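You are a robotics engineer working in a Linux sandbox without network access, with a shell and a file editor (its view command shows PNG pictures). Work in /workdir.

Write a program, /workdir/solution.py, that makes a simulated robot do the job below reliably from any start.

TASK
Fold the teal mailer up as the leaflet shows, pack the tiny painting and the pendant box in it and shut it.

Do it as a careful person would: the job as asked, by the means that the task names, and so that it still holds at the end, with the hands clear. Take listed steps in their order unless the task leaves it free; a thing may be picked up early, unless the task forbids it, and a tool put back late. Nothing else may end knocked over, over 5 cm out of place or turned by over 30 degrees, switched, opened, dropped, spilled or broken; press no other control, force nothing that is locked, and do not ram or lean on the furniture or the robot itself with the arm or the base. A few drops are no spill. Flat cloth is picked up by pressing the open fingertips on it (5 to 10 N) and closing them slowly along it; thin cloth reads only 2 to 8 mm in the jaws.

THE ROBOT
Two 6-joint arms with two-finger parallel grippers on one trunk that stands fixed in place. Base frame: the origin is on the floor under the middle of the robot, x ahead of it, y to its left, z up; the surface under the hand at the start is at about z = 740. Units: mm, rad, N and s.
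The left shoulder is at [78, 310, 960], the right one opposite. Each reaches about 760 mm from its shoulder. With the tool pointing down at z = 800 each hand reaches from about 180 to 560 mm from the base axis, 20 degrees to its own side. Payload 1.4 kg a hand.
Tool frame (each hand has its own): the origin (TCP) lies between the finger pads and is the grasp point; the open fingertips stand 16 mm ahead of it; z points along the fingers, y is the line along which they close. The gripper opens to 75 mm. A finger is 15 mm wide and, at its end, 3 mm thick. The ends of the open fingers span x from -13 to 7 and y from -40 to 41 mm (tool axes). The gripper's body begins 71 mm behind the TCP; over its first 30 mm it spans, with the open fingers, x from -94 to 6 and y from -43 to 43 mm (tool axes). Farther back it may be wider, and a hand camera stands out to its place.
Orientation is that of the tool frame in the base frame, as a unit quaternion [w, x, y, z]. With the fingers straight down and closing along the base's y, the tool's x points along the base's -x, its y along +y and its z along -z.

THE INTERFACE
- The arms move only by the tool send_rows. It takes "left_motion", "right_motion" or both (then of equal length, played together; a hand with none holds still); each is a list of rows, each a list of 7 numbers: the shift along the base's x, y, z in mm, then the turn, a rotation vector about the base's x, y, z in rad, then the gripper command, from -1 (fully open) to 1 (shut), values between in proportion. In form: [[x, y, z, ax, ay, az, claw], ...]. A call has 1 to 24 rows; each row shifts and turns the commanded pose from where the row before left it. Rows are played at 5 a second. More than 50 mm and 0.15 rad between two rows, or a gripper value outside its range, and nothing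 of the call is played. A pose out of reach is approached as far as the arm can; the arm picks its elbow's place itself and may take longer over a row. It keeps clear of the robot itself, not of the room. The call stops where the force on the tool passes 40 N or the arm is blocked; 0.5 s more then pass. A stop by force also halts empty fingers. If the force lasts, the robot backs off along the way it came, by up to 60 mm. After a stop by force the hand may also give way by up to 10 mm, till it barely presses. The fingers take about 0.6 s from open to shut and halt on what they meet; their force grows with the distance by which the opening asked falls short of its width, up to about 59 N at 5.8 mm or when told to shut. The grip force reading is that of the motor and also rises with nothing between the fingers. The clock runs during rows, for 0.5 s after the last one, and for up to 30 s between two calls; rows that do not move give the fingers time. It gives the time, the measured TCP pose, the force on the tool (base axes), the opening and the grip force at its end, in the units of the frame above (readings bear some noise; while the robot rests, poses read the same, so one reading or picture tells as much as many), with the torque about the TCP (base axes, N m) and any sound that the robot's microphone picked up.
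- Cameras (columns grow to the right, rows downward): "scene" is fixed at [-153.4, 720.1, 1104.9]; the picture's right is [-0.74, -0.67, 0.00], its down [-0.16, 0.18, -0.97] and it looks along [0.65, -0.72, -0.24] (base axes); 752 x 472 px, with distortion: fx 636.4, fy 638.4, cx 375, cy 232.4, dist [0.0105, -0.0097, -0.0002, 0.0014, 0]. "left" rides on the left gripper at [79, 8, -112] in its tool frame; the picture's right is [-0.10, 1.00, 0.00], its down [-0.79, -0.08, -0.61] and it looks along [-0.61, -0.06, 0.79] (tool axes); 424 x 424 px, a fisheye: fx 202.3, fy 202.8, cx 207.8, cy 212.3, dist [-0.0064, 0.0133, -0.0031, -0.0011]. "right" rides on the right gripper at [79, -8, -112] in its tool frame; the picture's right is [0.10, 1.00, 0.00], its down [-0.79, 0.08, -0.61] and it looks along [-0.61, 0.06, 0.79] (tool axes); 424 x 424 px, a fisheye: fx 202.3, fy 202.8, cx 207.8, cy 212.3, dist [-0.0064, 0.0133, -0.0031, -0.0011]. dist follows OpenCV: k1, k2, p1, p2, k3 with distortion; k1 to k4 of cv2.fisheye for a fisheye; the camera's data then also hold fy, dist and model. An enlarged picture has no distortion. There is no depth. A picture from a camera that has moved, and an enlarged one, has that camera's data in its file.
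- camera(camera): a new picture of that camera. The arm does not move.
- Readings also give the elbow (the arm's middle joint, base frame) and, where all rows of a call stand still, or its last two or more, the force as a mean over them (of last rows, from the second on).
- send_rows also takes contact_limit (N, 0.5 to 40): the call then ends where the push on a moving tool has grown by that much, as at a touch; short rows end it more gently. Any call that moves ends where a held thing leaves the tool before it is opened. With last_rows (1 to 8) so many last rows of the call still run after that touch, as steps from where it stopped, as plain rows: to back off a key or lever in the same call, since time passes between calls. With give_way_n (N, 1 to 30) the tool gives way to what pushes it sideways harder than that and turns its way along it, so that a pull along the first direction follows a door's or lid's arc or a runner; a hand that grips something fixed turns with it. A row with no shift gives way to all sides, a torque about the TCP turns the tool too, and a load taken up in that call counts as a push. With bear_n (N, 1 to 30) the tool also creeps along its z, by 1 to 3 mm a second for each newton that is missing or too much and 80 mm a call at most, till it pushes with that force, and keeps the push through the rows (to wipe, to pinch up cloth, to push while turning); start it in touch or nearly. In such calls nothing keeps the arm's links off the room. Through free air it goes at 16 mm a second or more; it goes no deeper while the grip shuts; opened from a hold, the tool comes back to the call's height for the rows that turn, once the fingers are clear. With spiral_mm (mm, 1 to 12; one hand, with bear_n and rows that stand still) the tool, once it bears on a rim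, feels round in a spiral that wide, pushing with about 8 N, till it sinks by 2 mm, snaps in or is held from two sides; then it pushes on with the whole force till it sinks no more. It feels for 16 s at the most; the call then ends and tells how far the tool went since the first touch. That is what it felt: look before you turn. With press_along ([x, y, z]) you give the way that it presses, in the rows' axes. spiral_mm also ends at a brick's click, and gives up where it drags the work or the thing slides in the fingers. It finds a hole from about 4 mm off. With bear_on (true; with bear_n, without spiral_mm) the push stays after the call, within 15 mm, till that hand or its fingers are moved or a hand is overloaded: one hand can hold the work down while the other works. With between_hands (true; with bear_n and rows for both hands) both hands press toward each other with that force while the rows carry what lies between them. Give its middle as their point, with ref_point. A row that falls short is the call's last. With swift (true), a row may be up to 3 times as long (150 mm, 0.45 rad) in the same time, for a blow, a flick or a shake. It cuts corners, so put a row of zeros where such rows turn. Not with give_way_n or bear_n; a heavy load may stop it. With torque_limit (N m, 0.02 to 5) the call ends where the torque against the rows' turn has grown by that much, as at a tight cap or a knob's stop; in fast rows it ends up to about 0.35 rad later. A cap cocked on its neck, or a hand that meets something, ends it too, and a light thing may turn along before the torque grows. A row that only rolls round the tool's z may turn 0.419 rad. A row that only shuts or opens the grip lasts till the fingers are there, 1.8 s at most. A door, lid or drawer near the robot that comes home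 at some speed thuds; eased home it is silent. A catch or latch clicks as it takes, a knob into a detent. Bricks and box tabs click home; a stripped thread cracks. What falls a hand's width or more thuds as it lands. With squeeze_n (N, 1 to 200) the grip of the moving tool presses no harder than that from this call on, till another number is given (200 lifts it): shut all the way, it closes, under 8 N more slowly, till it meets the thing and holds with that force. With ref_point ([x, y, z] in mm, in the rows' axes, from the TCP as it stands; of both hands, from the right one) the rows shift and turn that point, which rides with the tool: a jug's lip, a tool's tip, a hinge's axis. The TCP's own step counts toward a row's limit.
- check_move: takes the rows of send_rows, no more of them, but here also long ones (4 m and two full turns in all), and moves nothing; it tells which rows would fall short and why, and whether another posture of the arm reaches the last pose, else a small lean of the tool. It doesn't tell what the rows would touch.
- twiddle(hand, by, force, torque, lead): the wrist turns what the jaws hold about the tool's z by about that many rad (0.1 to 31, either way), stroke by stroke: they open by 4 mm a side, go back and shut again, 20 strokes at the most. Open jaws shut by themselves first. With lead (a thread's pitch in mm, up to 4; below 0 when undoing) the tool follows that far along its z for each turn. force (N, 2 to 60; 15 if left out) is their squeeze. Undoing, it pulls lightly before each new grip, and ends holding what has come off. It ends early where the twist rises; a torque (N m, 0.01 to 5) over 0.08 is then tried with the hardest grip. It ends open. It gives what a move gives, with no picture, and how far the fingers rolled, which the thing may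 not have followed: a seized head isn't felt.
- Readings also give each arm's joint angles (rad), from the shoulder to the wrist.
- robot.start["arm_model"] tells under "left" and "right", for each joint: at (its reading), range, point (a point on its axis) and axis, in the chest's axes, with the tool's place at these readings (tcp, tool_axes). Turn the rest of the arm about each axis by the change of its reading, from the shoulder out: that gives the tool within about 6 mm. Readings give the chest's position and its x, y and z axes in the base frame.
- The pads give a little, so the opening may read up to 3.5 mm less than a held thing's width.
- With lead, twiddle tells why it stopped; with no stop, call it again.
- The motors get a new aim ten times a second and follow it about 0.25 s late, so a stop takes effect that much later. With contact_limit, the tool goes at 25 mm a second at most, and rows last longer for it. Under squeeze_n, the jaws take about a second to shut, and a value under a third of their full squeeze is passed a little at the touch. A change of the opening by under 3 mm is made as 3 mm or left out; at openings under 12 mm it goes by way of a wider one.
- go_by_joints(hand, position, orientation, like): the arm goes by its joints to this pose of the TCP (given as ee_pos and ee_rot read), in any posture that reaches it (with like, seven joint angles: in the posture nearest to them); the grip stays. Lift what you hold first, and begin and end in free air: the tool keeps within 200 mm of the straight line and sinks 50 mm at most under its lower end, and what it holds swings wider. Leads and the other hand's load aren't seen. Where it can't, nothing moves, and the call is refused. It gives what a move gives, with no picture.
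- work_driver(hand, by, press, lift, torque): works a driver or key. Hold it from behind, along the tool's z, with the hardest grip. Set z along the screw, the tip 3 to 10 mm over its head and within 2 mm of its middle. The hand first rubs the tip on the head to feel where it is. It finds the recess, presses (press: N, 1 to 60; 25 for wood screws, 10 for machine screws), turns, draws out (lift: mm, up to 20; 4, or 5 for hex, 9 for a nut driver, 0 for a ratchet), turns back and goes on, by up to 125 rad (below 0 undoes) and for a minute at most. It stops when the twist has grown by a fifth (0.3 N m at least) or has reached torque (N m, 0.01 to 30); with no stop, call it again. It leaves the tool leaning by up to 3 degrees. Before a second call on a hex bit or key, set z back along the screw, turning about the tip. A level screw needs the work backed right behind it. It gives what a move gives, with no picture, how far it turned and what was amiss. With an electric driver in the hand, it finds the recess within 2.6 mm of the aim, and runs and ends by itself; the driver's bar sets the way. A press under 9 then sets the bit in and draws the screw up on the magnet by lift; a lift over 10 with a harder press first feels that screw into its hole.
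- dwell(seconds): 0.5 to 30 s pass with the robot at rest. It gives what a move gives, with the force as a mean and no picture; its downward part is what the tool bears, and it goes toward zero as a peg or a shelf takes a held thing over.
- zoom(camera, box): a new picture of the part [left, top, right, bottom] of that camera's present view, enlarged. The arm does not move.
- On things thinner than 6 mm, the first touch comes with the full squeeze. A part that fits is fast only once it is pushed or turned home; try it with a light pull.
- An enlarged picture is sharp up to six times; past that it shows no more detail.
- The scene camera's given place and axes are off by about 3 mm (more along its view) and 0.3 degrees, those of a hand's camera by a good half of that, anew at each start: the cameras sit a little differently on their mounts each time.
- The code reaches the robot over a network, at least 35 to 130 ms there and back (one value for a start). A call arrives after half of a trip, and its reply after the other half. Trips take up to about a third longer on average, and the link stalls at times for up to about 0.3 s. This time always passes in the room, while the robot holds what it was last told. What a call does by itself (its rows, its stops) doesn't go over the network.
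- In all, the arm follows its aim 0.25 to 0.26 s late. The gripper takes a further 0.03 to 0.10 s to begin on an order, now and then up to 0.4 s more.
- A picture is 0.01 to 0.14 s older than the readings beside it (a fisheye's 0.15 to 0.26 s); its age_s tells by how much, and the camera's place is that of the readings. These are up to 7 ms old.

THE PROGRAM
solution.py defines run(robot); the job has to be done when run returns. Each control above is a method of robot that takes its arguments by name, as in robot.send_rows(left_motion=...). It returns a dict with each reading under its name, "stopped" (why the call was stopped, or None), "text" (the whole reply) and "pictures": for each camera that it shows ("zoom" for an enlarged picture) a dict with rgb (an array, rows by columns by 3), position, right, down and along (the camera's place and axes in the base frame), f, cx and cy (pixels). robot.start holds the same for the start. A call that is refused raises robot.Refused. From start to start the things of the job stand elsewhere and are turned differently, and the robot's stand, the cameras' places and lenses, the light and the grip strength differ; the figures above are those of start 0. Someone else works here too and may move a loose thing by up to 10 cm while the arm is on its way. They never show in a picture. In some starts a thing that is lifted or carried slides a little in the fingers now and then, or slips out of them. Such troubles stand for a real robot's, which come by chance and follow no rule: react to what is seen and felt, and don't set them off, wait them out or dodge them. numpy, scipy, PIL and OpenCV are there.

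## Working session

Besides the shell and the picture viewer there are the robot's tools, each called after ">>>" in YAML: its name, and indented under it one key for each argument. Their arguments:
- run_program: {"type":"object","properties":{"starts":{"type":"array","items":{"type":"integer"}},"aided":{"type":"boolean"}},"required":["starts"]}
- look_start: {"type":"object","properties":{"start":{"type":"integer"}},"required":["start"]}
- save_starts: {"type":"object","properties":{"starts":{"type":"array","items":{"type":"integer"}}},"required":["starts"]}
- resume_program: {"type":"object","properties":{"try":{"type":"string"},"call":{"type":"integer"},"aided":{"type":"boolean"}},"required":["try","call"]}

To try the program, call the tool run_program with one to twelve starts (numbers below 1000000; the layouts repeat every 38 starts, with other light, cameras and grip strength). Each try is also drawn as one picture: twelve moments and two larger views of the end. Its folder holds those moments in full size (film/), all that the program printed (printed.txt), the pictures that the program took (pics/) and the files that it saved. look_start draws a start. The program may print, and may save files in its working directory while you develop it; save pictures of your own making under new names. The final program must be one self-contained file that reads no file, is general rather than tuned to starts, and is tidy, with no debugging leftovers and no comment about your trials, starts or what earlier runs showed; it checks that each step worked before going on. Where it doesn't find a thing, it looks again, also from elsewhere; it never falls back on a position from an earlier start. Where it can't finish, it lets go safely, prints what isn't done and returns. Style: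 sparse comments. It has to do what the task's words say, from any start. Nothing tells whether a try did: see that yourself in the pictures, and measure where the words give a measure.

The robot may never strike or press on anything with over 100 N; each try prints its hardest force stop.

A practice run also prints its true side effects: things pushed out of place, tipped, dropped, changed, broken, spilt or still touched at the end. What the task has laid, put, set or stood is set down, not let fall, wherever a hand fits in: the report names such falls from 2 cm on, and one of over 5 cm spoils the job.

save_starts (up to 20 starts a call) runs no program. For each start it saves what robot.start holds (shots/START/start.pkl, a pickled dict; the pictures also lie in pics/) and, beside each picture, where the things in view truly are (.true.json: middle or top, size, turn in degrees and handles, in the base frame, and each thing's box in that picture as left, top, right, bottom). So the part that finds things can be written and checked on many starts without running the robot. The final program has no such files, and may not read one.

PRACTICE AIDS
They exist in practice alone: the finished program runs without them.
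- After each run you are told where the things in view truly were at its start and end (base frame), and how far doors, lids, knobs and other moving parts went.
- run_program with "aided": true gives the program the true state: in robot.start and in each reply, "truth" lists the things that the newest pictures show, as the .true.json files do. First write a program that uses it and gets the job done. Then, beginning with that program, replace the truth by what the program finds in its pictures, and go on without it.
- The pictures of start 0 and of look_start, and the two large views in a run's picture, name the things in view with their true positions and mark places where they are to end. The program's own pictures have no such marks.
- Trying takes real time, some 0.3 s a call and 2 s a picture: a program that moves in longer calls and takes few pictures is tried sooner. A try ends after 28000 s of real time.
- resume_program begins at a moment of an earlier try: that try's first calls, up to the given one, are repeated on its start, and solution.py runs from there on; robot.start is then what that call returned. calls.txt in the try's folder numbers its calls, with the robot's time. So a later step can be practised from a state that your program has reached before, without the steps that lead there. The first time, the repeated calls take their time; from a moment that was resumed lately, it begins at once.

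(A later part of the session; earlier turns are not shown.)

```bash
cd /workdir && cat parts/50_hand.py parts/60_job.py parts/65_goods.py parts/70_drag.py
```

```text
# ---------------------------------------------------------------- hands at the mailer

class Hand:
    """An arm at work in the mailer's frame, which is mirrored in x if `flip` is -1."""

    def __init__(self, job, arm, flip):
        self.job, self.arm, self.flip = job, arm, flip

    def axes(self):
        return self.job.mailer.axes * (self.flip, 1, 1)

    def to_room(self, pose):
        axes = self.axes()
        R = axes @ pose.R * (1, self.flip, 1)
        return Pose(self.job.mailer.origin + axes @ pose.p, R, pose.width, axes @ pose.force)

    def from_room(self, pose):
        axes = self.axes().T
        R = axes @ pose.R * (1, self.flip, 1)
        return Pose(axes @ (pose.p - self.job.mailer.origin), R, pose.width, axes @ pose.force)

    def goal(self):
        return self.from_room(self.arm.goal())

    def pose(self):
        return self.from_room(self.arm.pose())

    def spot(self, name, x, y, gap=0.0, bent=None):
        """A point of the flat blank, `gap` outside its panel, as that lies now or when bent to an angle."""
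        mailer = self.job.mailer if bent is None else self.job.mailer.but({name: bent})
        return (mailer.spot(name, self.flip * x, y, gap) - mailer.origin) @ self.axes()

    def own(self, name):
        """The name of a panel on this hand's side."""
        return name, self.flip

    def go(self, *poses, **options):
        go({self: poses}, **options)

    def follow(self, poses, **options):
        follow({self: poses}, **options)

    def track(self, poses, lead=NONE):
        """Follow a path against a load, leading the hand by as much as it lags. Gives the last lead."""
        for pair in zip(poses[::2], poses[1::2]):
            self.follow([pose._replace(p=pose.p + lead) for pose in pair])
            lead = np.clip(lead + 0.7 * (pair[1].p - self.pose().p), -20, 20)
        return lead

    def settle(self, pose, lead=NONE):
        """Creep up to a pose against a load. Gives the lead that holds it."""
        for _ in range(8):
            lead = self.track([pose] * 2, lead)
            if abs(pose.p[2] - self.pose().p[2]) < 0.7 and norm(pose.p - self.pose().p) < 2:
                break
        return lead

    def hover(self, *poses, **options):
        """A straight move of the empty hand that ends in free air."""
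        self.go(*poses, squeeze_n=ANY_SQUEEZE, **options)
        self.arm.trim()
        self.await_fingers()

    def fly(self, pose):
        self.job.body.swing({self.arm: self.to_room(pose)}, squeeze_n=ANY_SQUEEZE)
        self.await_fingers()

    def pinch(self, pose, what, **options):
        self.go(pose, **options)
        self.await_fingers()
        require(0.7 < self.arm.opening < 12, f'the fingers missed {what}')

    def await_fingers(self):
        for _ in range(3):
            if abs(self.arm.opening - self.arm.width) > 5:
                self.job.body.wait(0.5)


def in_room(paths):
    return {hand.arm: [hand.to_room(pose) for pose in poses] for hand, poses in paths.items()}


def go(keys, **options):
    next(iter(keys)).job.body.move(in_room(keys), **options)


def follow(paths, **options):
    next(iter(paths)).job.body.play(in_room(paths), **options)


def at(x, y, z, R, width=0.0, force=NONE):
    return Pose(vec(x, y, z), R, width, force)


def by_finger(p, R, width, side, force=NONE):
    """The pose that puts one fingertip, the one toward `side`, at p."""
    return Pose(p - np.sign(R[:, 1] @ side) * width / 2 * R[:, 1], R, width, force)


def shifted(pose, by=NONE, width=None, force=NONE):
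    return Pose(pose.p + by, pose.R, pose.width if width is None else width, force)


def drawn_back(pose, distance, width):
    return shifted(pose, -distance * pose.R[:, 2], width)


def swung(pose, centre, axis, degrees):
    R = turn(axis, degrees)
    return pose._replace(p=centre + R @ (pose.p - centre), R=R @ pose.R)


def on_wall(outward, hinge, radius, angle, gap):
    """A point `gap` outside a wall that is raised by `angle`."""
    along, out = outward * cos(angle) + Z * sin(angle), outward * sin(angle) - Z * cos(angle)
    return hinge * outward + CARD / 2 * Z + radius * along + gap * out


def sided(arm, p, horn, azimuth, lean, width=0.0):
    """A pose in the room, given as for the right arm and mirrored for the left."""
    s = -arm.side
    return Pose(p * vec(1, s, 1), tool(s * horn, s * azimuth, lean), width)


# ---------------------------------------------------------------- what is known of the table

class Job:
    def __init__(self, robot):
        self.body = Body(robot)
        self.eyes = Eyes(robot, self.body)
        self.mailer = self.views = self.table = self.main = self.other = None
        self.items, self.parked, self.packed, self.way_back = {}, set(), set(), {}

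    def stand_back(self):
        self.body.swing({arm: sided(arm, vec(380, -300, 940), 0, 180, 25) for arm in self.body.arms})

    def withdraw(self):
        """Put down what is carried, let go, and take both hands away."""
        for arm in self.body.arms:
            self.try_to_move(arm, self.way_back.pop(arm, []))
            here = arm.pose()
            loose = shifted(here, width=min(here.width + 20 * (here.width > 0.7), FULL_WIDTH))
            back = drawn_back(loose, 70, loose.width)
            self.try_to_move(arm, [loose, drawn_back(loose, 35, loose.width), back,
                                   shifted(back, vec(0, 100 * arm.side, 30))], squeeze_n=ANY_SQUEEZE)
        self.stand_back()

    def try_to_move(self, arm, poses, **options):
        for pose in poses:
            with suppress(Trouble):
                self.body.move({arm: [pose]}, step=15, rows=4, **options)

    def survey(self):
        """Look the table over, and calibrate both arms on the flat blank."""
        body, eyes = self.body, self.eyes
        shots = list(eyes.first_shots)
        for _ in range(3):
            self.stand_back()
            shots += eyes.hand_shots()
            blank = eyes.find_blank(shots)
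            shots.append(eyes.scene_shot(blank.middle, 600))
            target = np.clip(blank.middle, (360, -60, TABLE), (440, 60, TABLE))
            for azimuth, lean, distance, spin, aside in [
                    (-170, 45, 170, -40, 80), (-125, 5, 110, -80, 90), (-100, 25, 110, -80, 20),
                    (-100, 60, 170, -80, 0), (-100, 60, 170, 0, 0), (-100, 45, 110, 40, 0),
                    (-125, 45, 170, 80, 0), (-150, 45, 240, 80, 70)]:
                goals = {}
                for arm in body.arms:
                    pose = sided(arm, -aside * Y, azimuth + 180 + spin, azimuth, lean)
                    goals[arm] = pose._replace(p=target + pose.p - distance * pose.R[:, 2])
                body.swing(goals)
                shots += eyes.hand_shots()
            shots.append(eyes.scene_shot(blank.middle, 600))
            self.mailer, support = eyes.calibrate(shots, blank)
            if support >= 7:
                break
            shots = []
        else:
            raise Trouble('the flat mailer was not found')
        views = [eyes.view(shot, self.mailer.origin) for shot in shots if shot.arm]
        self.table = Table(views, self.mailer)
        self.items = {name: find_item(name, views, self.open_table()) for name in GOODS}
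        self.stand_back()

    def open_table(self):
        return ((distance_to(footprint(self.mailer)) > 15) & (self.table.room > 20)
                & (GRID[..., 0] > self.table.edge + 10))

    def look(self, creases=()):
        """Measure the mailer's place and creases; those that have just been bent come with a guess."""
        for _ in range(3):
            guess = self.mailer.but(dict(creases))
            target = guess.origin + guess.axes @ vec(0, 40, 40)
            shots = [*self.eyes.hand_shots(), self.eyes.scene_shot(target, 520)]
            self.views = [self.eyes.view(shot, target) for shot in shots]
            self.mailer = recognise(self.views, guess)
            self.note('look', shots, guess, creases)  #D
            if norm(self.mailer.origin - guess.origin) < 40:
                break

    def note(self, *args):  #D
        pass  #D

    def peek(self, tag):  #D
        pass  #D


# ---------------------------------------------------------------- handling the goods

GOODS_SQUEEZE = 10
Way = namedtuple('Way', 'lean skew roll back', defaults=(0, 0, 0))
PACKING_WAYS = [Way(30)]
ALL_WAYS = [Way(lean, skew, roll, back) for lean in range(0, 60, 5) for skew in (0, 12, -12, 24, -24)
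            for roll in (0, 8, -8) for back in (0, 18)]


def has_room(job, arm, pose, margin=0.08):
    q, reach = arm.joints(pose)
    centres, radii = arm_balls(arm.side, q + arm.error[:6])
    return (reach > margin and np.all(centres[1:, 2] - radii[1:] > TABLE + 3) and platform_gap(centres, radii) > 15
            and np.all(job.table.to_leaflet(centres) > radii + 5))


def item_grip(item, way, width=FULL_WIDTH):
    """Fingers across the item's short side, with the horn toward its yaw and the wrist leant back from there."""
    azimuth, foot = item.yaw + way.skew, 7 * sin(way.lean)
    p = item.p - way.back * heading(item.yaw) + foot * heading(azimuth) + (2.5 + foot + 30 * abs(sin(way.roll))) * Z
    return Pose(p, turn(heading(azimuth), way.roll) @ tool(azimuth, azimuth + 180, way.lean), width)


def above_item(item, way):
    return drawn_back(shifted(item_grip(item, way), 25 * Z), 45, FULL_WIDTH)


def choose_grip(job, arm, item, ways):
    """The plainest grip that the arm can reach: the item with its yaw from that end, and the way."""
    def cost(choice):
        item, way = choice
        return abs(way.lean - 30) + abs(item.yaw) / 4 + 3 * abs(way.skew) + 8 * abs(way.roll) + 2 * way.back

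    choices = [(item._replace(yaw=wrap(item.yaw + half)), way) for half in (0, 180) for way in ways]
    return next((choice for choice in sorted(choices, key=cost)
                 if has_room(job, arm, item_grip(*choice)) and arm.reach(above_item(*choice)) > 0.03), None)


def spot_item(job, name, near=None):
    """Look for an item: round a place, then from farther back all over the table."""
    for attempt in range(3):
        allowed = job.open_table()
        if attempt == 0 and near is not None:
            allowed &= np.linalg.norm(GRID - near, axis=-1) < 150
        else:
            x, y = (380, -300) if attempt < 2 else (420, -120)
            job.body.swing({arm: sided(arm, vec(x, y, 940), 0, 180, 25) for arm in job.body.arms})
        item = find_item(name, [job.eyes.view(shot, job.mailer.origin) for shot in job.eyes.hand_shots()], allowed)
        job.note('item', name, item)  #D
        if item:
            job.items[name] = item
            return item
    raise Trouble(f'the {name} was not found')


def holds(arm, name):
    return -7 < arm.opening - GOODS[name][1] < 14


def pick_up(job, arm, name, ways):
    """Grip an item in one of these ways and lift it a little. Gives the way, or None if none is in reach."""
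    body = job.body
    item = job.items[name] or spot_item(job, name)
    for _ in range(6):
        choice = choose_grip(job, arm, item, ways)
        if not choice:
            return None
        before, way = choice
        body.swing({arm: above_item(before, way)})
        item = spot_item(job, name, before.p)
        item = item._replace(yaw=before.yaw + wrap(item.yaw - before.yaw, 180))
        grip = item_grip(item, way)
        if norm(item.p - before.p) > 20 or abs(item.yaw - before.yaw) > 20 or not has_room(job, arm, grip, 0.02):
            continue
        body.move({arm: [shifted(grip, 30 * Z), grip]}, step=10, rows=3)
        body.move({arm: [shifted(grip, width=0)]}, rows=7, squeeze_n=GOODS_SQUEEZE)
        job.peek('gripped %s %.1f' % (way, arm.opening))  #D
        if holds(arm, name):
            body.move({arm: [shifted(grip, 18 * Z, 0)]}, rows=4)
            if holds(arm, name):
                return way
        body.move({arm: [grip, above_item(item, way)]}, rows=3)
        item = spot_item(job, name, item.p)
    raise Trouble(f'the {name} could not be picked up')


def parking_place(job, arm, name):
    """A place to the arm's side that the folding leaves alone."""
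    others = [item.p for item in job.items.values() if item and item.name != name]
    to_blank = distance_to(footprint(job.mailer))

    def room(p):
        column, row = np.rint(cells(p)).astype(int)
        gaps = [to_blank[row, column] - 45, job.table.to_leaflet(p[None])[0] - 20, *(norm(p - q) - 50 for q in others)]
        return min(*gaps, 70) - norm(p[:2] - (520, 400 * arm.side)) / 4

    return max((vec(x, y * arm.side, TABLE) for x in range(400, 580, 20) for y in range(380, 460, 20)), key=room)


def goods_arms(job):
    """Each item with the arm on its side."""
    names = sorted(GOODS, key=lambda name: -(job.items[name] or spot_item(job, name)).p[1])
    return list(zip(job.body.arms, names))


def park(job, arm, name):
    """Set an item aside, lengthwise to the arm."""
    for _ in range(4):
        way = pick_up(job, arm, name, ALL_WAYS)
        if not way:
            raise Trouble(f'the {name} is out of reach')
        parked = Item(name, parking_place(job, arm, name), 0)
        place = item_grip(parked, way, 0)
        job.way_back[arm] = [shifted(arm.goal(), -18 * Z)]
        job.body.move({arm: [shifted(place, 18 * Z)]}, step=15)
        carried = holds(arm, name)
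        job.body.move({arm: [place]}, rows=5)
        del job.way_back[arm]
        job.body.move({arm: [shifted(place, width=FULL_WIDTH)]}, rows=4)
        job.body.move({arm: [above_item(parked, way)]})
        if norm(spot_item(job, name, parked.p if carried else None).p - parked.p) < 30:
            return
    raise Trouble(f'the {name} could not be moved aside')


def clear_table(job):
    for arm, name in goods_arms(job):
        if name not in job.parked:
            park(job, arm, name)
            job.parked.add(name)
    job.stand_back()


# ---------------------------------------------------------------- laying the blank ready

# A nook is an inward corner of the blank's outline: where a fingertip sits in it, the way out of it,
# and by how many degrees a push may be off the opposite way before the finger slides out.
Nook = namedtuple('Nook', 'p out spread')
NOOKS = {'notch': (0, -107, -90, 70), 'front': (140, -60.5, -45, 45), 'back': (140, 60.5, 45, 45),
         'wing': (97, 117.5, 20, 70), 'tuck': (77.5, 218, 37, 35)}


def make_nook(name, side):
    x, y, out, spread = NOOKS[name]
    return Nook(vec(side * x, y, 0), heading(out) * (side, 1, 1), spread)


NOOK_PAIRS = [(make_nook(a, -side), make_nook(b, side))
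              for a, b in [('wing', 'wing'), ('front', 'back'), ('front', 'wing'), ('front', 'tuck'), ('notch', 'back'),
                           ('notch', 'wing'), ('notch', 'tuck')] for side in (1, -1)][1:]
BLANK_RIM = np.concatenate([points for points, _ in ROUGH_RIMS.values()])


def blank_at(middle, yaw):
    x, y, _ = middle - 65 * heading(yaw + 90)
    return Mailer({'x': x, 'y': y, 'yaw': yaw})


def blanks_between(a, b, count):
    return [blank_at(a.middle + t * (b.middle - a.middle), a['yaw'] + t * wrap(b['yaw'] - a['yaw']))
            for t in np.linspace(0, 1, count)]


def nook_pose(arm, blank, nook, toward, lean, gap, height, force=NONE):
    """Shut fingertips in a nook of the blank, facing the other hand's."""
    p = blank.origin + blank.axes @ (nook.p + gap * nook.out) + (height + 6 * sin(lean)) * Z
    horn = bearing(blank.axes @ toward) + 90 * arm.side
    return Pose(p, tool(horn, bearing(arm_base(arm.side) - p), lean), 0.0, force)


def drag_hold(job, start, end):
    """For each arm a nook, the direction to the other's and the tool's lean with which to drag, or None."""
    blanks = blanks_between(start, end, 4)
    gaps = [job.table.to_leaflet(blank.origin + BLANK_RIM @ blank.axes.T).min() for blank in blanks]
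    if min(gaps[1:]) < min(gaps[0], 12):
        return None

    def fits(arm, nook, toward, lean):
        poses = [nook_pose(arm, blank, nook, toward, lean, 10, 0) for blank in blanks]
        return (all(pose.p[0] > job.table.edge + 18 and has_room(job, arm, pose, 0.15) for pose in poses)
                and all(arm.reach(shifted(poses[i], 45 * Z)) > 0.05 for i in (0, -1)))

    def firmness(nook, toward):
        places = [blank.origin + blank.axes @ nook.p for blank in blanks]
        pushes = [toward + 0.8 * (q - p) @ blank.axes / (norm(q - p) + 3) for blank, p, q in zip(blanks, places, places[1:])]
        return nook.spread - max(abs(wrap(bearing(push) - bearing(-nook.out))) for push in pushes)

    holds = []
    for a, b in NOOK_PAIRS:
        if (blanks[1].axes @ (a.p - b.p))[1] < 0:
            a, b = b, a
        spread = min((blank.axes @ (a.p - b.p))[1] for blank in blanks)
        ways = (a, unit(b.p - a.p)), (b, unit(a.p - b.p))
        firm = min(firmness(*way) for way in ways)
        if spread > max(140, 0.5 * norm(a.p - b.p)) and firm > -10:
            hold = {}
            for arm, (nook, toward) in zip(job.body.arms, ways):
                hold[arm] = nook, toward, next((lean for lean in (0, 7, 14, 21) if fits(arm, nook, toward, lean)), None)
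            leans = [lean for *_, lean in hold.values()]
            if None not in leans:
                holds.append((max(leans) / 2 - spread / 20 - firm, hold))
    return min(holds, key=lambda item: item[0])[1] if holds else None


def drag(job, end, hold):
    """Cage the blank between two fingertips that slide on the table."""
    body, press, squeeze = job.body, 3.5, 1.5
    count = int(max(norm(end.middle - job.mailer.middle) / 10, abs(wrap(end['yaw'] - job.mailer['yaw'])) / 3)) + 2
    blanks = blanks_between(job.mailer, end, count)

    def poses(blank, gap, height, down=0.0, inward=0.0):
        return {arm: [nook_pose(arm, blank, *way, gap, height, inward * blank.axes @ way[1] - down * Z)]
                for arm, way in hold.items()}

    for key, rows in ((14, 12), 3), ((13, 0, press), 3), ((0, 0, press, squeeze), 4):
        body.move(poses(blanks[0], *key), rows=rows)
    paths = {arm: [poses(blank, 0, 0, press, squeeze)[arm][0] for blank in blanks] for arm in hold}
    body.play({arm: [b._replace(force=b.force + 0.8 * press * unit(b.p - a.p + 1e-6)) for a, b in zip(path, path[1:])]
               for arm, path in paths.items()})
    job.note('tips', *(np.rint(end.axes.T @ (arm.pose().p - arm.goal().p)) for arm in hold))  #D
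    for key in (6, 0, 0.5), (10, 8), (14, 45):
        body.move(poses(end, *key), rows=2)
    job.mailer = end


def work_distance(job, reach_behind):
    """How far from the robot to fold: on the table, and clear of the leaflet."""
    leaflet = GRID[(job.table.room == 0) & (np.abs(GRID[..., 1]) < 150)][:, 0].min()
    return max(min(395, leaflet - reach_behind), job.table.edge + 85)


def next_drag(job, goal):
    """Where to drag the blank next, and how: if possible so that one more drag reaches the goal."""
    blank = job.mailer

    def distance(other):
        return norm(other.middle - goal.middle) / 4 + abs(other['yaw'] - goal['yaw'])

    middles = [goal.middle + dx * X for dx in (0, -30, 30, 60)] + [(goal.middle + blank.middle) / 2, blank.middle]
    ends = [blank_at(middle, yaw) for middle in middles for yaw in ramp(blank['yaw'], goal['yaw'], 12)]
    second_best = None
    for end in sorted(ends, key=distance):
        hold = distance(end) < distance(blank) - 3 and drag_hold(job, blank, end)
        if hold:
            if distance(end) < 1 or drag_hold(job, end, goal):
                return end, hold
            second_best = second_best or (end, hold)
    if not second_best:
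        raise Trouble('no way was found to drag the flat mailer')
    return second_best


def lay_blank(job):
    """Drag the blank till it lies before the robot with its lid to one side."""
    job.look()
    for _ in range(8):
        blank = job.mailer
        goal = blank_at(vec(work_distance(job, 232), 0, TABLE), 180 * round(blank['yaw'] / 180))
        slack = 3 if blank['lid'] > 4 else 1
        if norm(blank.middle - goal.middle) < 15 * slack and abs(blank['yaw'] - goal['yaw']) < 5 * slack:
            flip = 1 if goal['yaw'] % 360 else -1
            job.main, job.other = (Hand(job, arm, flip) for arm in job.body.arms[::-flip])
            return
        end, hold = next_drag(job, goal)
        job.body.swing({arm: nook_pose(arm, blank, *way, 14, 45) for arm, way in hold.items()})
        job.look()
        if norm(job.mailer.middle - blank.middle) < 10 and abs(job.mailer['yaw'] - blank['yaw']) < 4:
            job.note('drag to', np.rint([end['x'], end['y'], end['yaw']]), [(*way[0].p[:2].tolist(), way[2]) for way in hold.values()])  #D
            drag(job, end, hold)
            job.look()
    raise Trouble('the flat mailer could not be laid ready')
```

```bash
cd /workdir && cat parts/75_walls.py parts/80_sides.py
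```

```text
# ---------------------------------------------------------------- back and front walls
# The lid lies to the main hand's side, and the hands' x points to the robot.
# Card springs back, so each crease is bent well past its angle and held there for a while.

def hold_down(hand, x, y, R, force, height):
    hand.fly(at(x, y, height, R))
    hand.go(at(x, y, 18, R), rows=5)
    hand.go(at(x, y, 5, R, force=-force * Z), rows=4)


def lift_lid_end(job):
    """Drag the tuck's end upward by friction, which leaves the lid standing off the table."""
    main, other = job.main, job.other
    R = tool(180, 90, 5)

    def edge(y, z, force=NONE):
        return by_finger(vec(0, y, z), R, FULL_WIDTH, Y, force)

    def lifted():
        return job.mailer.spot('tuck', 0, 270)[2] > TABLE + 14

    for push in 6, 7.5, 9, 9:
        main.fly(edge(280, 40))
        job.look()
        hold_down(other, 0, -20, tool(180, -85, 55), 1.7 * push, 60)
        if lifted():
            return
        main.hover(edge(280, 12), rows=3)
        main.go(edge(279, 0, -0.7 * Z), edge(270.3, 0, vec(0, -2, -0.5)), rows=3)
        hold = other.goal()
        go({main: [edge(270.3, 0, vec(0, -0.7 * push, -0.5))],
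            other: [shifted(hold, force=hold.force + 0.35 * push * Y)]}, rows=3)
        path = []
        for z in 0.3, 0.6, 1, 1.5, 2, 3, 4.5, 7, 10, 14, 19, 25, *range(32, 113, 8):
            y = np.interp(z, [0, 12, 32, 52, 72, 83, 93, 102, 112], [270.3, 269.8, 267.3, 262.5, 255.8, 251.8, 245.8, 239, 230])
            path.append(edge(y, z, -push * min(1, 0.7 + z / 60) * vec(0, cos(0.18 * z), sin(0.18 * z))))
        main.follow(path)
        job.peek('flicked')  #D
        top = main.pose().p + FULL_WIDTH / 2 * Y
        go({main: [edge(top[1] + 8, top[2] + 8)], other: [hold]}, rows=3)
        main.hover(edge(292, top[2]), rows=3)
        job.look({'lid': 8, 'tuck': 1})
        if lifted():
            return
        other.go(shifted(other.goal(), 55 * Z))
    raise Trouble('the lid could not be lifted')


def fold_back(job):
    """Get under the lid, follow it down to the back wall and bend that over."""
    main = job.main
    low, flat = tool(180, 90, 55), tool(180, 90, 68)
    main.hover(at(0, 295, 25, low))
    main.go(at(0, 290, 7, low), at(0, 255, 7, low), rows=3)
    main.go(at(0, 245, 35, low), at(0, 225, 80, flat), at(0, 195, 118, flat), at(0, 165, 105, flat),
            at(0, 128, 42, flat), Pose(on_wall(Y, 54, 74, 24, 4), flat), step=20)
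    job.peek('in')  #D
    path = [Pose(on_wall(Y, 54, np.interp(a, [28, 60], [74, 52]), a, 4), tool(180, 90, np.interp(a, [30, 140], [68, 15])))
            for a in range(28, 147, 6)]
    main.go(*path, step=15)
    main.go(Pose(on_wall(Y, 54, 52, 146, 4), path[-1].R, force=vec(0, -3, -4)), rows=4)
    job.peek('pressed')  #D
    job.body.wait(15)
    main.hover(*path[:3:-3], at(0, 140, 35, low), at(0, 230, 50, low))
    job.other.hover(shifted(job.other.goal(), 55 * Z), at(-30, -150, 40, tool(180, -90, 55)))
    job.look({'back': 80, 'lid': 14})


def round_lid(hand):
    """Pass the standing lid on the robot's side."""
    hand.hover(at(190, 40, 240, tool(180, 0, 35)), at(170, 10, 130, tool(180, -5, 35)))


def fold_front(job):
    """Rock the blank back by its tuck, get under the front wall and bend that over."""
    main, other = job.main, job.other
    R, low = tool(180, 0, 35), tool(180, -90, 55)
    grip = Pose(main.spot('tuck', 0, 242), turn(X, job.mailer.lean + job.mailer['tuck']) @ R)
    other.fly(at(-30, -150, 40, low))
    main.hover(at(40, 200, 240, tool(180, 40, 40), 60), drawn_back(grip, 70, 60))
    main.go(shifted(grip, width=60), rows=4)
    main.pinch(grip, 'the tuck', rows=3, squeeze_n=25)
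    rock = [swung(grip, 54 * Y, X, -a) for a in range(0, 25, 3)]
    main.go(*rock, step=12)
    job.peek('rocked')  #D
    other.go(at(-30, -135, 6, low), rows=3)
    other.go(at(-30, -101, 3, low), rows=4)
    main.go(*rock[:2:-1], step=12)
    main.go(shifted(rock[3], width=60), rows=3)
    main.go(drawn_back(rock[3], 70, 60))
    round_lid(main)
    job.look({'front': 8})
    hold_down(main, 5, 12, tool(180, -5, 35), 16, 70)
    hold, path = main.goal(), []
    for a in range(8, 143, 4):
        push = np.interp(a, [8, 25, 125, 140], [1.5, 3, 2.5, 5]) * vec(0, sin(a), cos(a))
        path.append(Pose(on_wall(-Y, 54, 47, a, 4) - 25 * X, low, force=push))
    follow({other: path, main: [shifted(hold, force=hold.force - pose.force[1] / 2 * Y) for pose in path]})
    job.peek('pressed')  #D
    job.body.wait(15)
    follow({other: [shifted(pose) for pose in path[:10:-4]] + [at(-25, -110, 60, low)], main: [hold]})
    other.hover(at(0, -230, 120, tool(180, -90, 30)))
    main.hover(shifted(hold, 95 * Z))
    job.look({'front': 80})


def front_grip(hand, angle, force=NONE):
    return Pose(hand.spot('front', 35, -86, bent=angle), turn(X, 90 - angle) @ tool(180, 0, 40), force=force)


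def work_place(job):
    return Mailer({'x': work_distance(job, 215) + 15, 'yaw': job.mailer['yaw'] + wrap(-90 - job.mailer['yaw'])})


def astray(job, distance, angle):
    place = work_place(job)
    return norm(job.mailer.origin - place.origin) > distance or abs(job.mailer['yaw'] - place['yaw']) > angle


def hold_front(hand):
    """Take the front wall, bring the mailer before the robot, facing it, and hold it there."""
    job, start, end = hand.job, hand.job.mailer, work_place(hand.job)
    grip = front_grip(hand, start['front'])
    if hand.goal().p[1] > 60:
        round_lid(hand)
    hand.hover(shifted(grip, 45 * Z, 40))
    hand.go(shifted(grip, width=40), rows=4)
    hand.pinch(grip, 'the front wall', rows=3, squeeze_n=45)
    if astray(job, 15, 4):
        path, count = [], max(norm(end.origin - start.origin) / 6, abs(end['yaw'] - start['yaw']) / 3.75)
        for t in np.linspace(0, 1, int(count) + 3)[1:]:
            job.mailer = start.but({name: start[name] + t * (end[name] - start[name]) for name in ('x', 'y', 'yaw')})
            path.append(hand.to_room(shifted(grip, 3 * Z)))
        job.body.play({hand.arm: path})
    hand.go(front_grip(hand, 88, -6 * Z), rows=3)
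    job.look({'front': 88})
    require(not astray(job, 30, 10), 'the mailer did not come along')
    for each in job.main, job.other:
        each.flip = -each.arm.side


def leave_front(hand):
    grip = hand.pose()._replace(R=hand.goal().R, width=30)
    hand.go(grip, rows=3)
    hand.hover(shifted(grip, vec(45, 0, 70)), at(200, -60, 130, tool(180, 0, 40)))


def bring_home(hand):
    if astray(hand.job, 25, 7):
        hold_front(hand)
        leave_front(hand)
        hand.job.look()


# ---------------------------------------------------------------- ears and side walls
# The mailer faces the robot, and each hand's x points to its own side.

def fold_ear(hand, name, heights, azimuths):
    """Sweep an ear inward."""
    job, name, path = hand.job, hand.own(name), []
    for a in range(-30, 150, 8):
        azimuth = np.interp(a, [0, 135], azimuths)
        path.append(Pose(hand.spot(name, 120, np.interp(a, [70, 146], heights), 7, a), tool(azimuth + 90, azimuth, 55)))
    hand.hover(shifted(path[0], vec(45, 0, 60)))
    hand.go(path[0], rows=3)
    hand.go(*path, step=12)
    job.peek('ear')  #D
    job.body.wait(12)
    hand.hover(*path[:10:-3], shifted(path[10], vec(60, 0, 30)), step=12)
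    job.look({name: 82})
    if agreement(job.views, job.mailer.but({name: 0})) > agreement(job.views, job.mailer) + 30:
        job.mailer = job.mailer.but({name: 0})


def ears_folded(hand):
    return all(hand.job.mailer[hand.own(name)] for name in ('back ear', 'front ear'))


def fold_ears(hand):
    for name, heights, azimuths in 2 * [('back ear', (81, 70), (5, -40)), ('front ear', (-73, -73), (-28, -15))]:
        if not hand.job.mailer[hand.own(name)]:
            fold_ear(hand, name, heights, azimuths)
    require(ears_folded(hand), 'an ear still stands out')


def leaning(out, front):
    """Fingers that close across the side wall, the wrist leant outward and toward the robot."""
    return turn(Y, out) @ tool(90, -90, front)


def astride(x, z, out, width, force=(0, 0)):
    """Fingers on both sides of the side wall, the inner one at x and z."""
    return by_finger(vec(x, -10, z), leaning(out, 31), width, -X, vec(force[0], 0, force[1]))


def side_is(hand, angles):
    return all(hand.job.mailer[name] == angle for name, angle in side_angles(hand.flip, *angles).items())


def raise_side(hand, holder, lift):
    """While the holder lifts the mailer, get under this side's flaps and stand them up."""
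    R, hold = leaning(50, 10), holder.goal()
    hand.hover(at(245, -15, 70, R))
    hand.go(at(240, -15, 14, R), rows=3)
    holder.follow(lift)
    hand.job.peek('lifted')  #D
    hand.go(at(190, -15, 16, R), rows=3)
    path = [Pose(on_wall(X, 88.3, 102, a, 5) - 15 * Y,
                 leaning(np.interp(a, [20, 90], [50, 40]), np.interp(a, [20, 70], [10, 31]))) for a in range(20, 93, 6)]
    go({holder: [hold], hand: path[:1]}, rows=5)
    hand.job.peek('side 20')  #D
    hand.go(*path, step=12)
    hand.job.look(side_angles(hand.flip, *UPRIGHT))
    require(side_is(hand, UPRIGHT), 'a side wall did not come up')


def roll_side(hand, width):
    """Roll the inner wall over the top of the outer one till it is level."""
    hand.follow([astride(85 - 39 * sin(a) + 4 * cos(a), 60 + 39 * cos(a) + 4 * sin(a), 40 - 19 * a / 90,
                         min(width, 1.6 * a), (-1.8 * cos(a), -1.8 * sin(a))) for a in np.arange(0, 91, 7.5)])
    hand.job.peek('rolled')  #D


def catch_side(hand):
    """Push up a side wall that has been rolled before and has sprung open."""
    hand.hover(astride(125, 120, 40, 66))
    hand.go(astride(105, 82, 40, 66), astride(44, 74, 40, 66, (-1.5, 0)), step=6)


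def pull_back_wall(hand):
    """Bring the back wall upright by its ear, so that both ears come within the fingers' reach."""
    path = [Pose(on_wall(Y, 54, 34, angle, -27) + 85 * X, leaning(0, lean))
            for angle, lean in np.linspace((hand.job.mailer['back'], 45), (91, 55), 7)]
    hand.hover(at(110, -10, 100, path[0].R, 44), shifted(path[0], vec(7, -10, 35), 44))
    hand.go(shifted(path[0], 7 * X, 44), rows=4)
    hand.go(path[0], rows=8, squeeze_n=8)
    hand.track(path[1:])
    hand.job.peek('pulled')  #D
    hand.job.body.wait(6)
    hand.go(shifted(path[-1], 7 * X, 44), rows=4)


def clasp(hand):
    """Pinch both of this side's ears and wipe them down till the back wall stands just short of upright."""
    job, R, lead = hand.job, leaning(0, 50), NONE
    hand.go(at(92, 16, 27, R, 44), rows=4)
    hand.go(at(85, 16, 27, R), rows=8, squeeze_n=6)
    require(norm(hand.pose().p - hand.goal().p) < 9, 'the fingers did not get round both ears')
    job.mailer = job.mailer.but({'back': 82})
    for _ in range(6):
        job.look({'front': 88})
        missing = 89.5 - job.mailer['back']
        if missing < 2.5:
            break
        goal = swung(hand.pose(), 54 * Y, X, min(missing, 10))
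        lead = hand.settle(Pose(goal.p, R, force=-4 * Z), lead)
        job.peek('wiped')  #D
        job.mailer = job.mailer.but({'back': job.mailer['back'] + 0.6 * missing})
    require(-2 < missing < 4, 'the back wall does not stand upright')
    hand.go(hand.pose()._replace(R=R, width=0, force=-3 * Z), rows=3)
    hand.go(hand.goal(), rows=4, squeeze_n=22)
    job.peek('clasped')  #D


def lead_down(hand):
    """Lead the inner wall down into the mailer, with the other finger outside."""
    down = 0, -1
    hand.go(astride(47, 60, 19, 52, down), astride(47, 55, 17, 50, down), astride(48, 46, 13, 49, down), step=3)
    hand.go(astride(52, 20, 0, 42, down), step=5)
    hand.go(astride(55, 6, -2, 42, (0, -2)), step=4)
    hand.job.peek('floor')  #D


def seat_tabs(hand):
    """Pinch the inner wall home at the floor, then wipe it down so that its tabs click into the slots."""
    R, body = leaning(-2, 31), hand.job.body
    clicks = body.clicks
    for _ in range(3):
        hand.go(astride(62, 6, -2, 30, (0, -1)), step=3, squeeze_n=40)
        hand.go(at(85, -10, 6, R, force=-Z), rows=8)
        hand.job.peek('pinched')  #D
        hand.go(at(85, -10, 6, R), rows=4, squeeze_n=4)
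        hand.go(at(85, -10, 8, R, 24), rows=4)
        hand.go(at(85, -10, 26, R, 24), rows=3)
        hand.go(at(85, -10, 26, R), rows=7, squeeze_n=6)
        hand.track([at(85, -10, z, R, force=-force * Z) for z, force in np.linspace((24, 4), (14, 9), 4)])
        hand.job.peek('seated')  #D
        hand.go(hand.pose()._replace(R=R, width=0, force=-3 * Z), rows=3)
        hand.go(shifted(hand.goal(), width=24), rows=4)
        if body.clicks > clicks:
            break
    hand.hover(at(85, -30, 90, R, 24), rows=4)


def press_edge(hand):
    R = tool(180, -15, 55)
    hand.hover(at(95, -20, 100, R))
    hand.go(at(73, -5, 72, R), rows=3)
    for force in 5, 12:
        hand.go(at(73, -5, 61, R, force=-force * Z), rows=4)
    hand.go(at(73, -5, 64, R), rows=3)
    hand.hover(at(90, -20, 100, R), rows=3)


def on_lid(length, lean, gap=0.0, x=0.0):
    """A point `gap` outside the lid, which leans in from the upright by `lean`."""
    return vec(x, 54 - length * sin(lean) + gap * cos(lean), 60.5 + length * cos(lean) + gap * sin(lean))


def hold_side(hand):
    R = leaning(0, 50)
    hand.hover(at(85, -30, 95, R, 34))
    hand.go(at(85, -8, 50, R, 34), at(85, -8, 30, R, 34), rows=3)
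    hand.pinch(at(85, -8, 30, R), 'the side wall', rows=4, squeeze_n=30)
    hand.go(at(85, -8, 30, R, force=-5 * Z), rows=3)
    hand.job.look()


def leave_side(hand):
    grip = hand.pose()._replace(R=hand.goal().R, width=0)
    hand.go(grip, rows=3)
    hand.go(grip._replace(width=30), rows=4)
    hand.hover(at(85, -10, 95, grip.R, 30), at(170, -60, 130, tool(180, 0, 40), 30))


def bend_lid_back(hand):
    """Take the lid's wings out of the side walls' way."""
    job, R = hand.job, tool(115, -65, 58)
    start = job.mailer.lean
    before = Pose(on_lid(82, start, -25, 60), R)
    hand.hover(shifted(before, vec(50, -40, 0)), before)
    hand.go(*(Pose(on_lid(82, lean, -3, 60), R) for lean in ramp(start, -30, 6)), step=12)
    job.peek('lid back')  #D
    job.body.wait(5)
    hand.hover(Pose(on_lid(82, 0, -25, 60), R), at(200, -40, 150, leaning(30, 20)))
    job.look({'lid': -3})


def close_side(hand, holder, pivot, tilt):
    job, hold = hand.job, holder.goal()
    if job.mailer[hand.own('inner')] > 30:
        catch_side(hand)
    else:
        raise_side(hand, holder, [swung(shifted(hold), pivot * X, Y, a) for a in np.linspace(0, tilt, 5)])
        roll_side(hand, 66)
    lead_down(hand)
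    seat_tabs(hand)
    job.look(side_angles(hand.flip, *LATCHED))
    if side_is(hand, LATCHED):
        press_edge(hand)
    leave_side(holder)
    job.look()


def fold_first_ears(job):
    hold_front(job.main)
    fold_ears(job.other)
    leave_front(job.main)
    job.look({'front': 82})


def fold_second_ears(job):
    hold_front(job.other)
    fold_ears(job.main)


def stand_walls_up(job):
    pull_back_wall(job.main)
    clasp(job.main)
    leave_front(job.other)
    job.look()
    require(job.mailer['front'] > 80, 'the front wall fell back')
    bend_lid_back(job.other)


def close_first_side(job):
    close_side(job.other, job.main, 214, 8)


def close_second_side(job):
    bring_home(job.other)
    hold_side(job.other)
    close_side(job.main, job.other, 90, 12)
```

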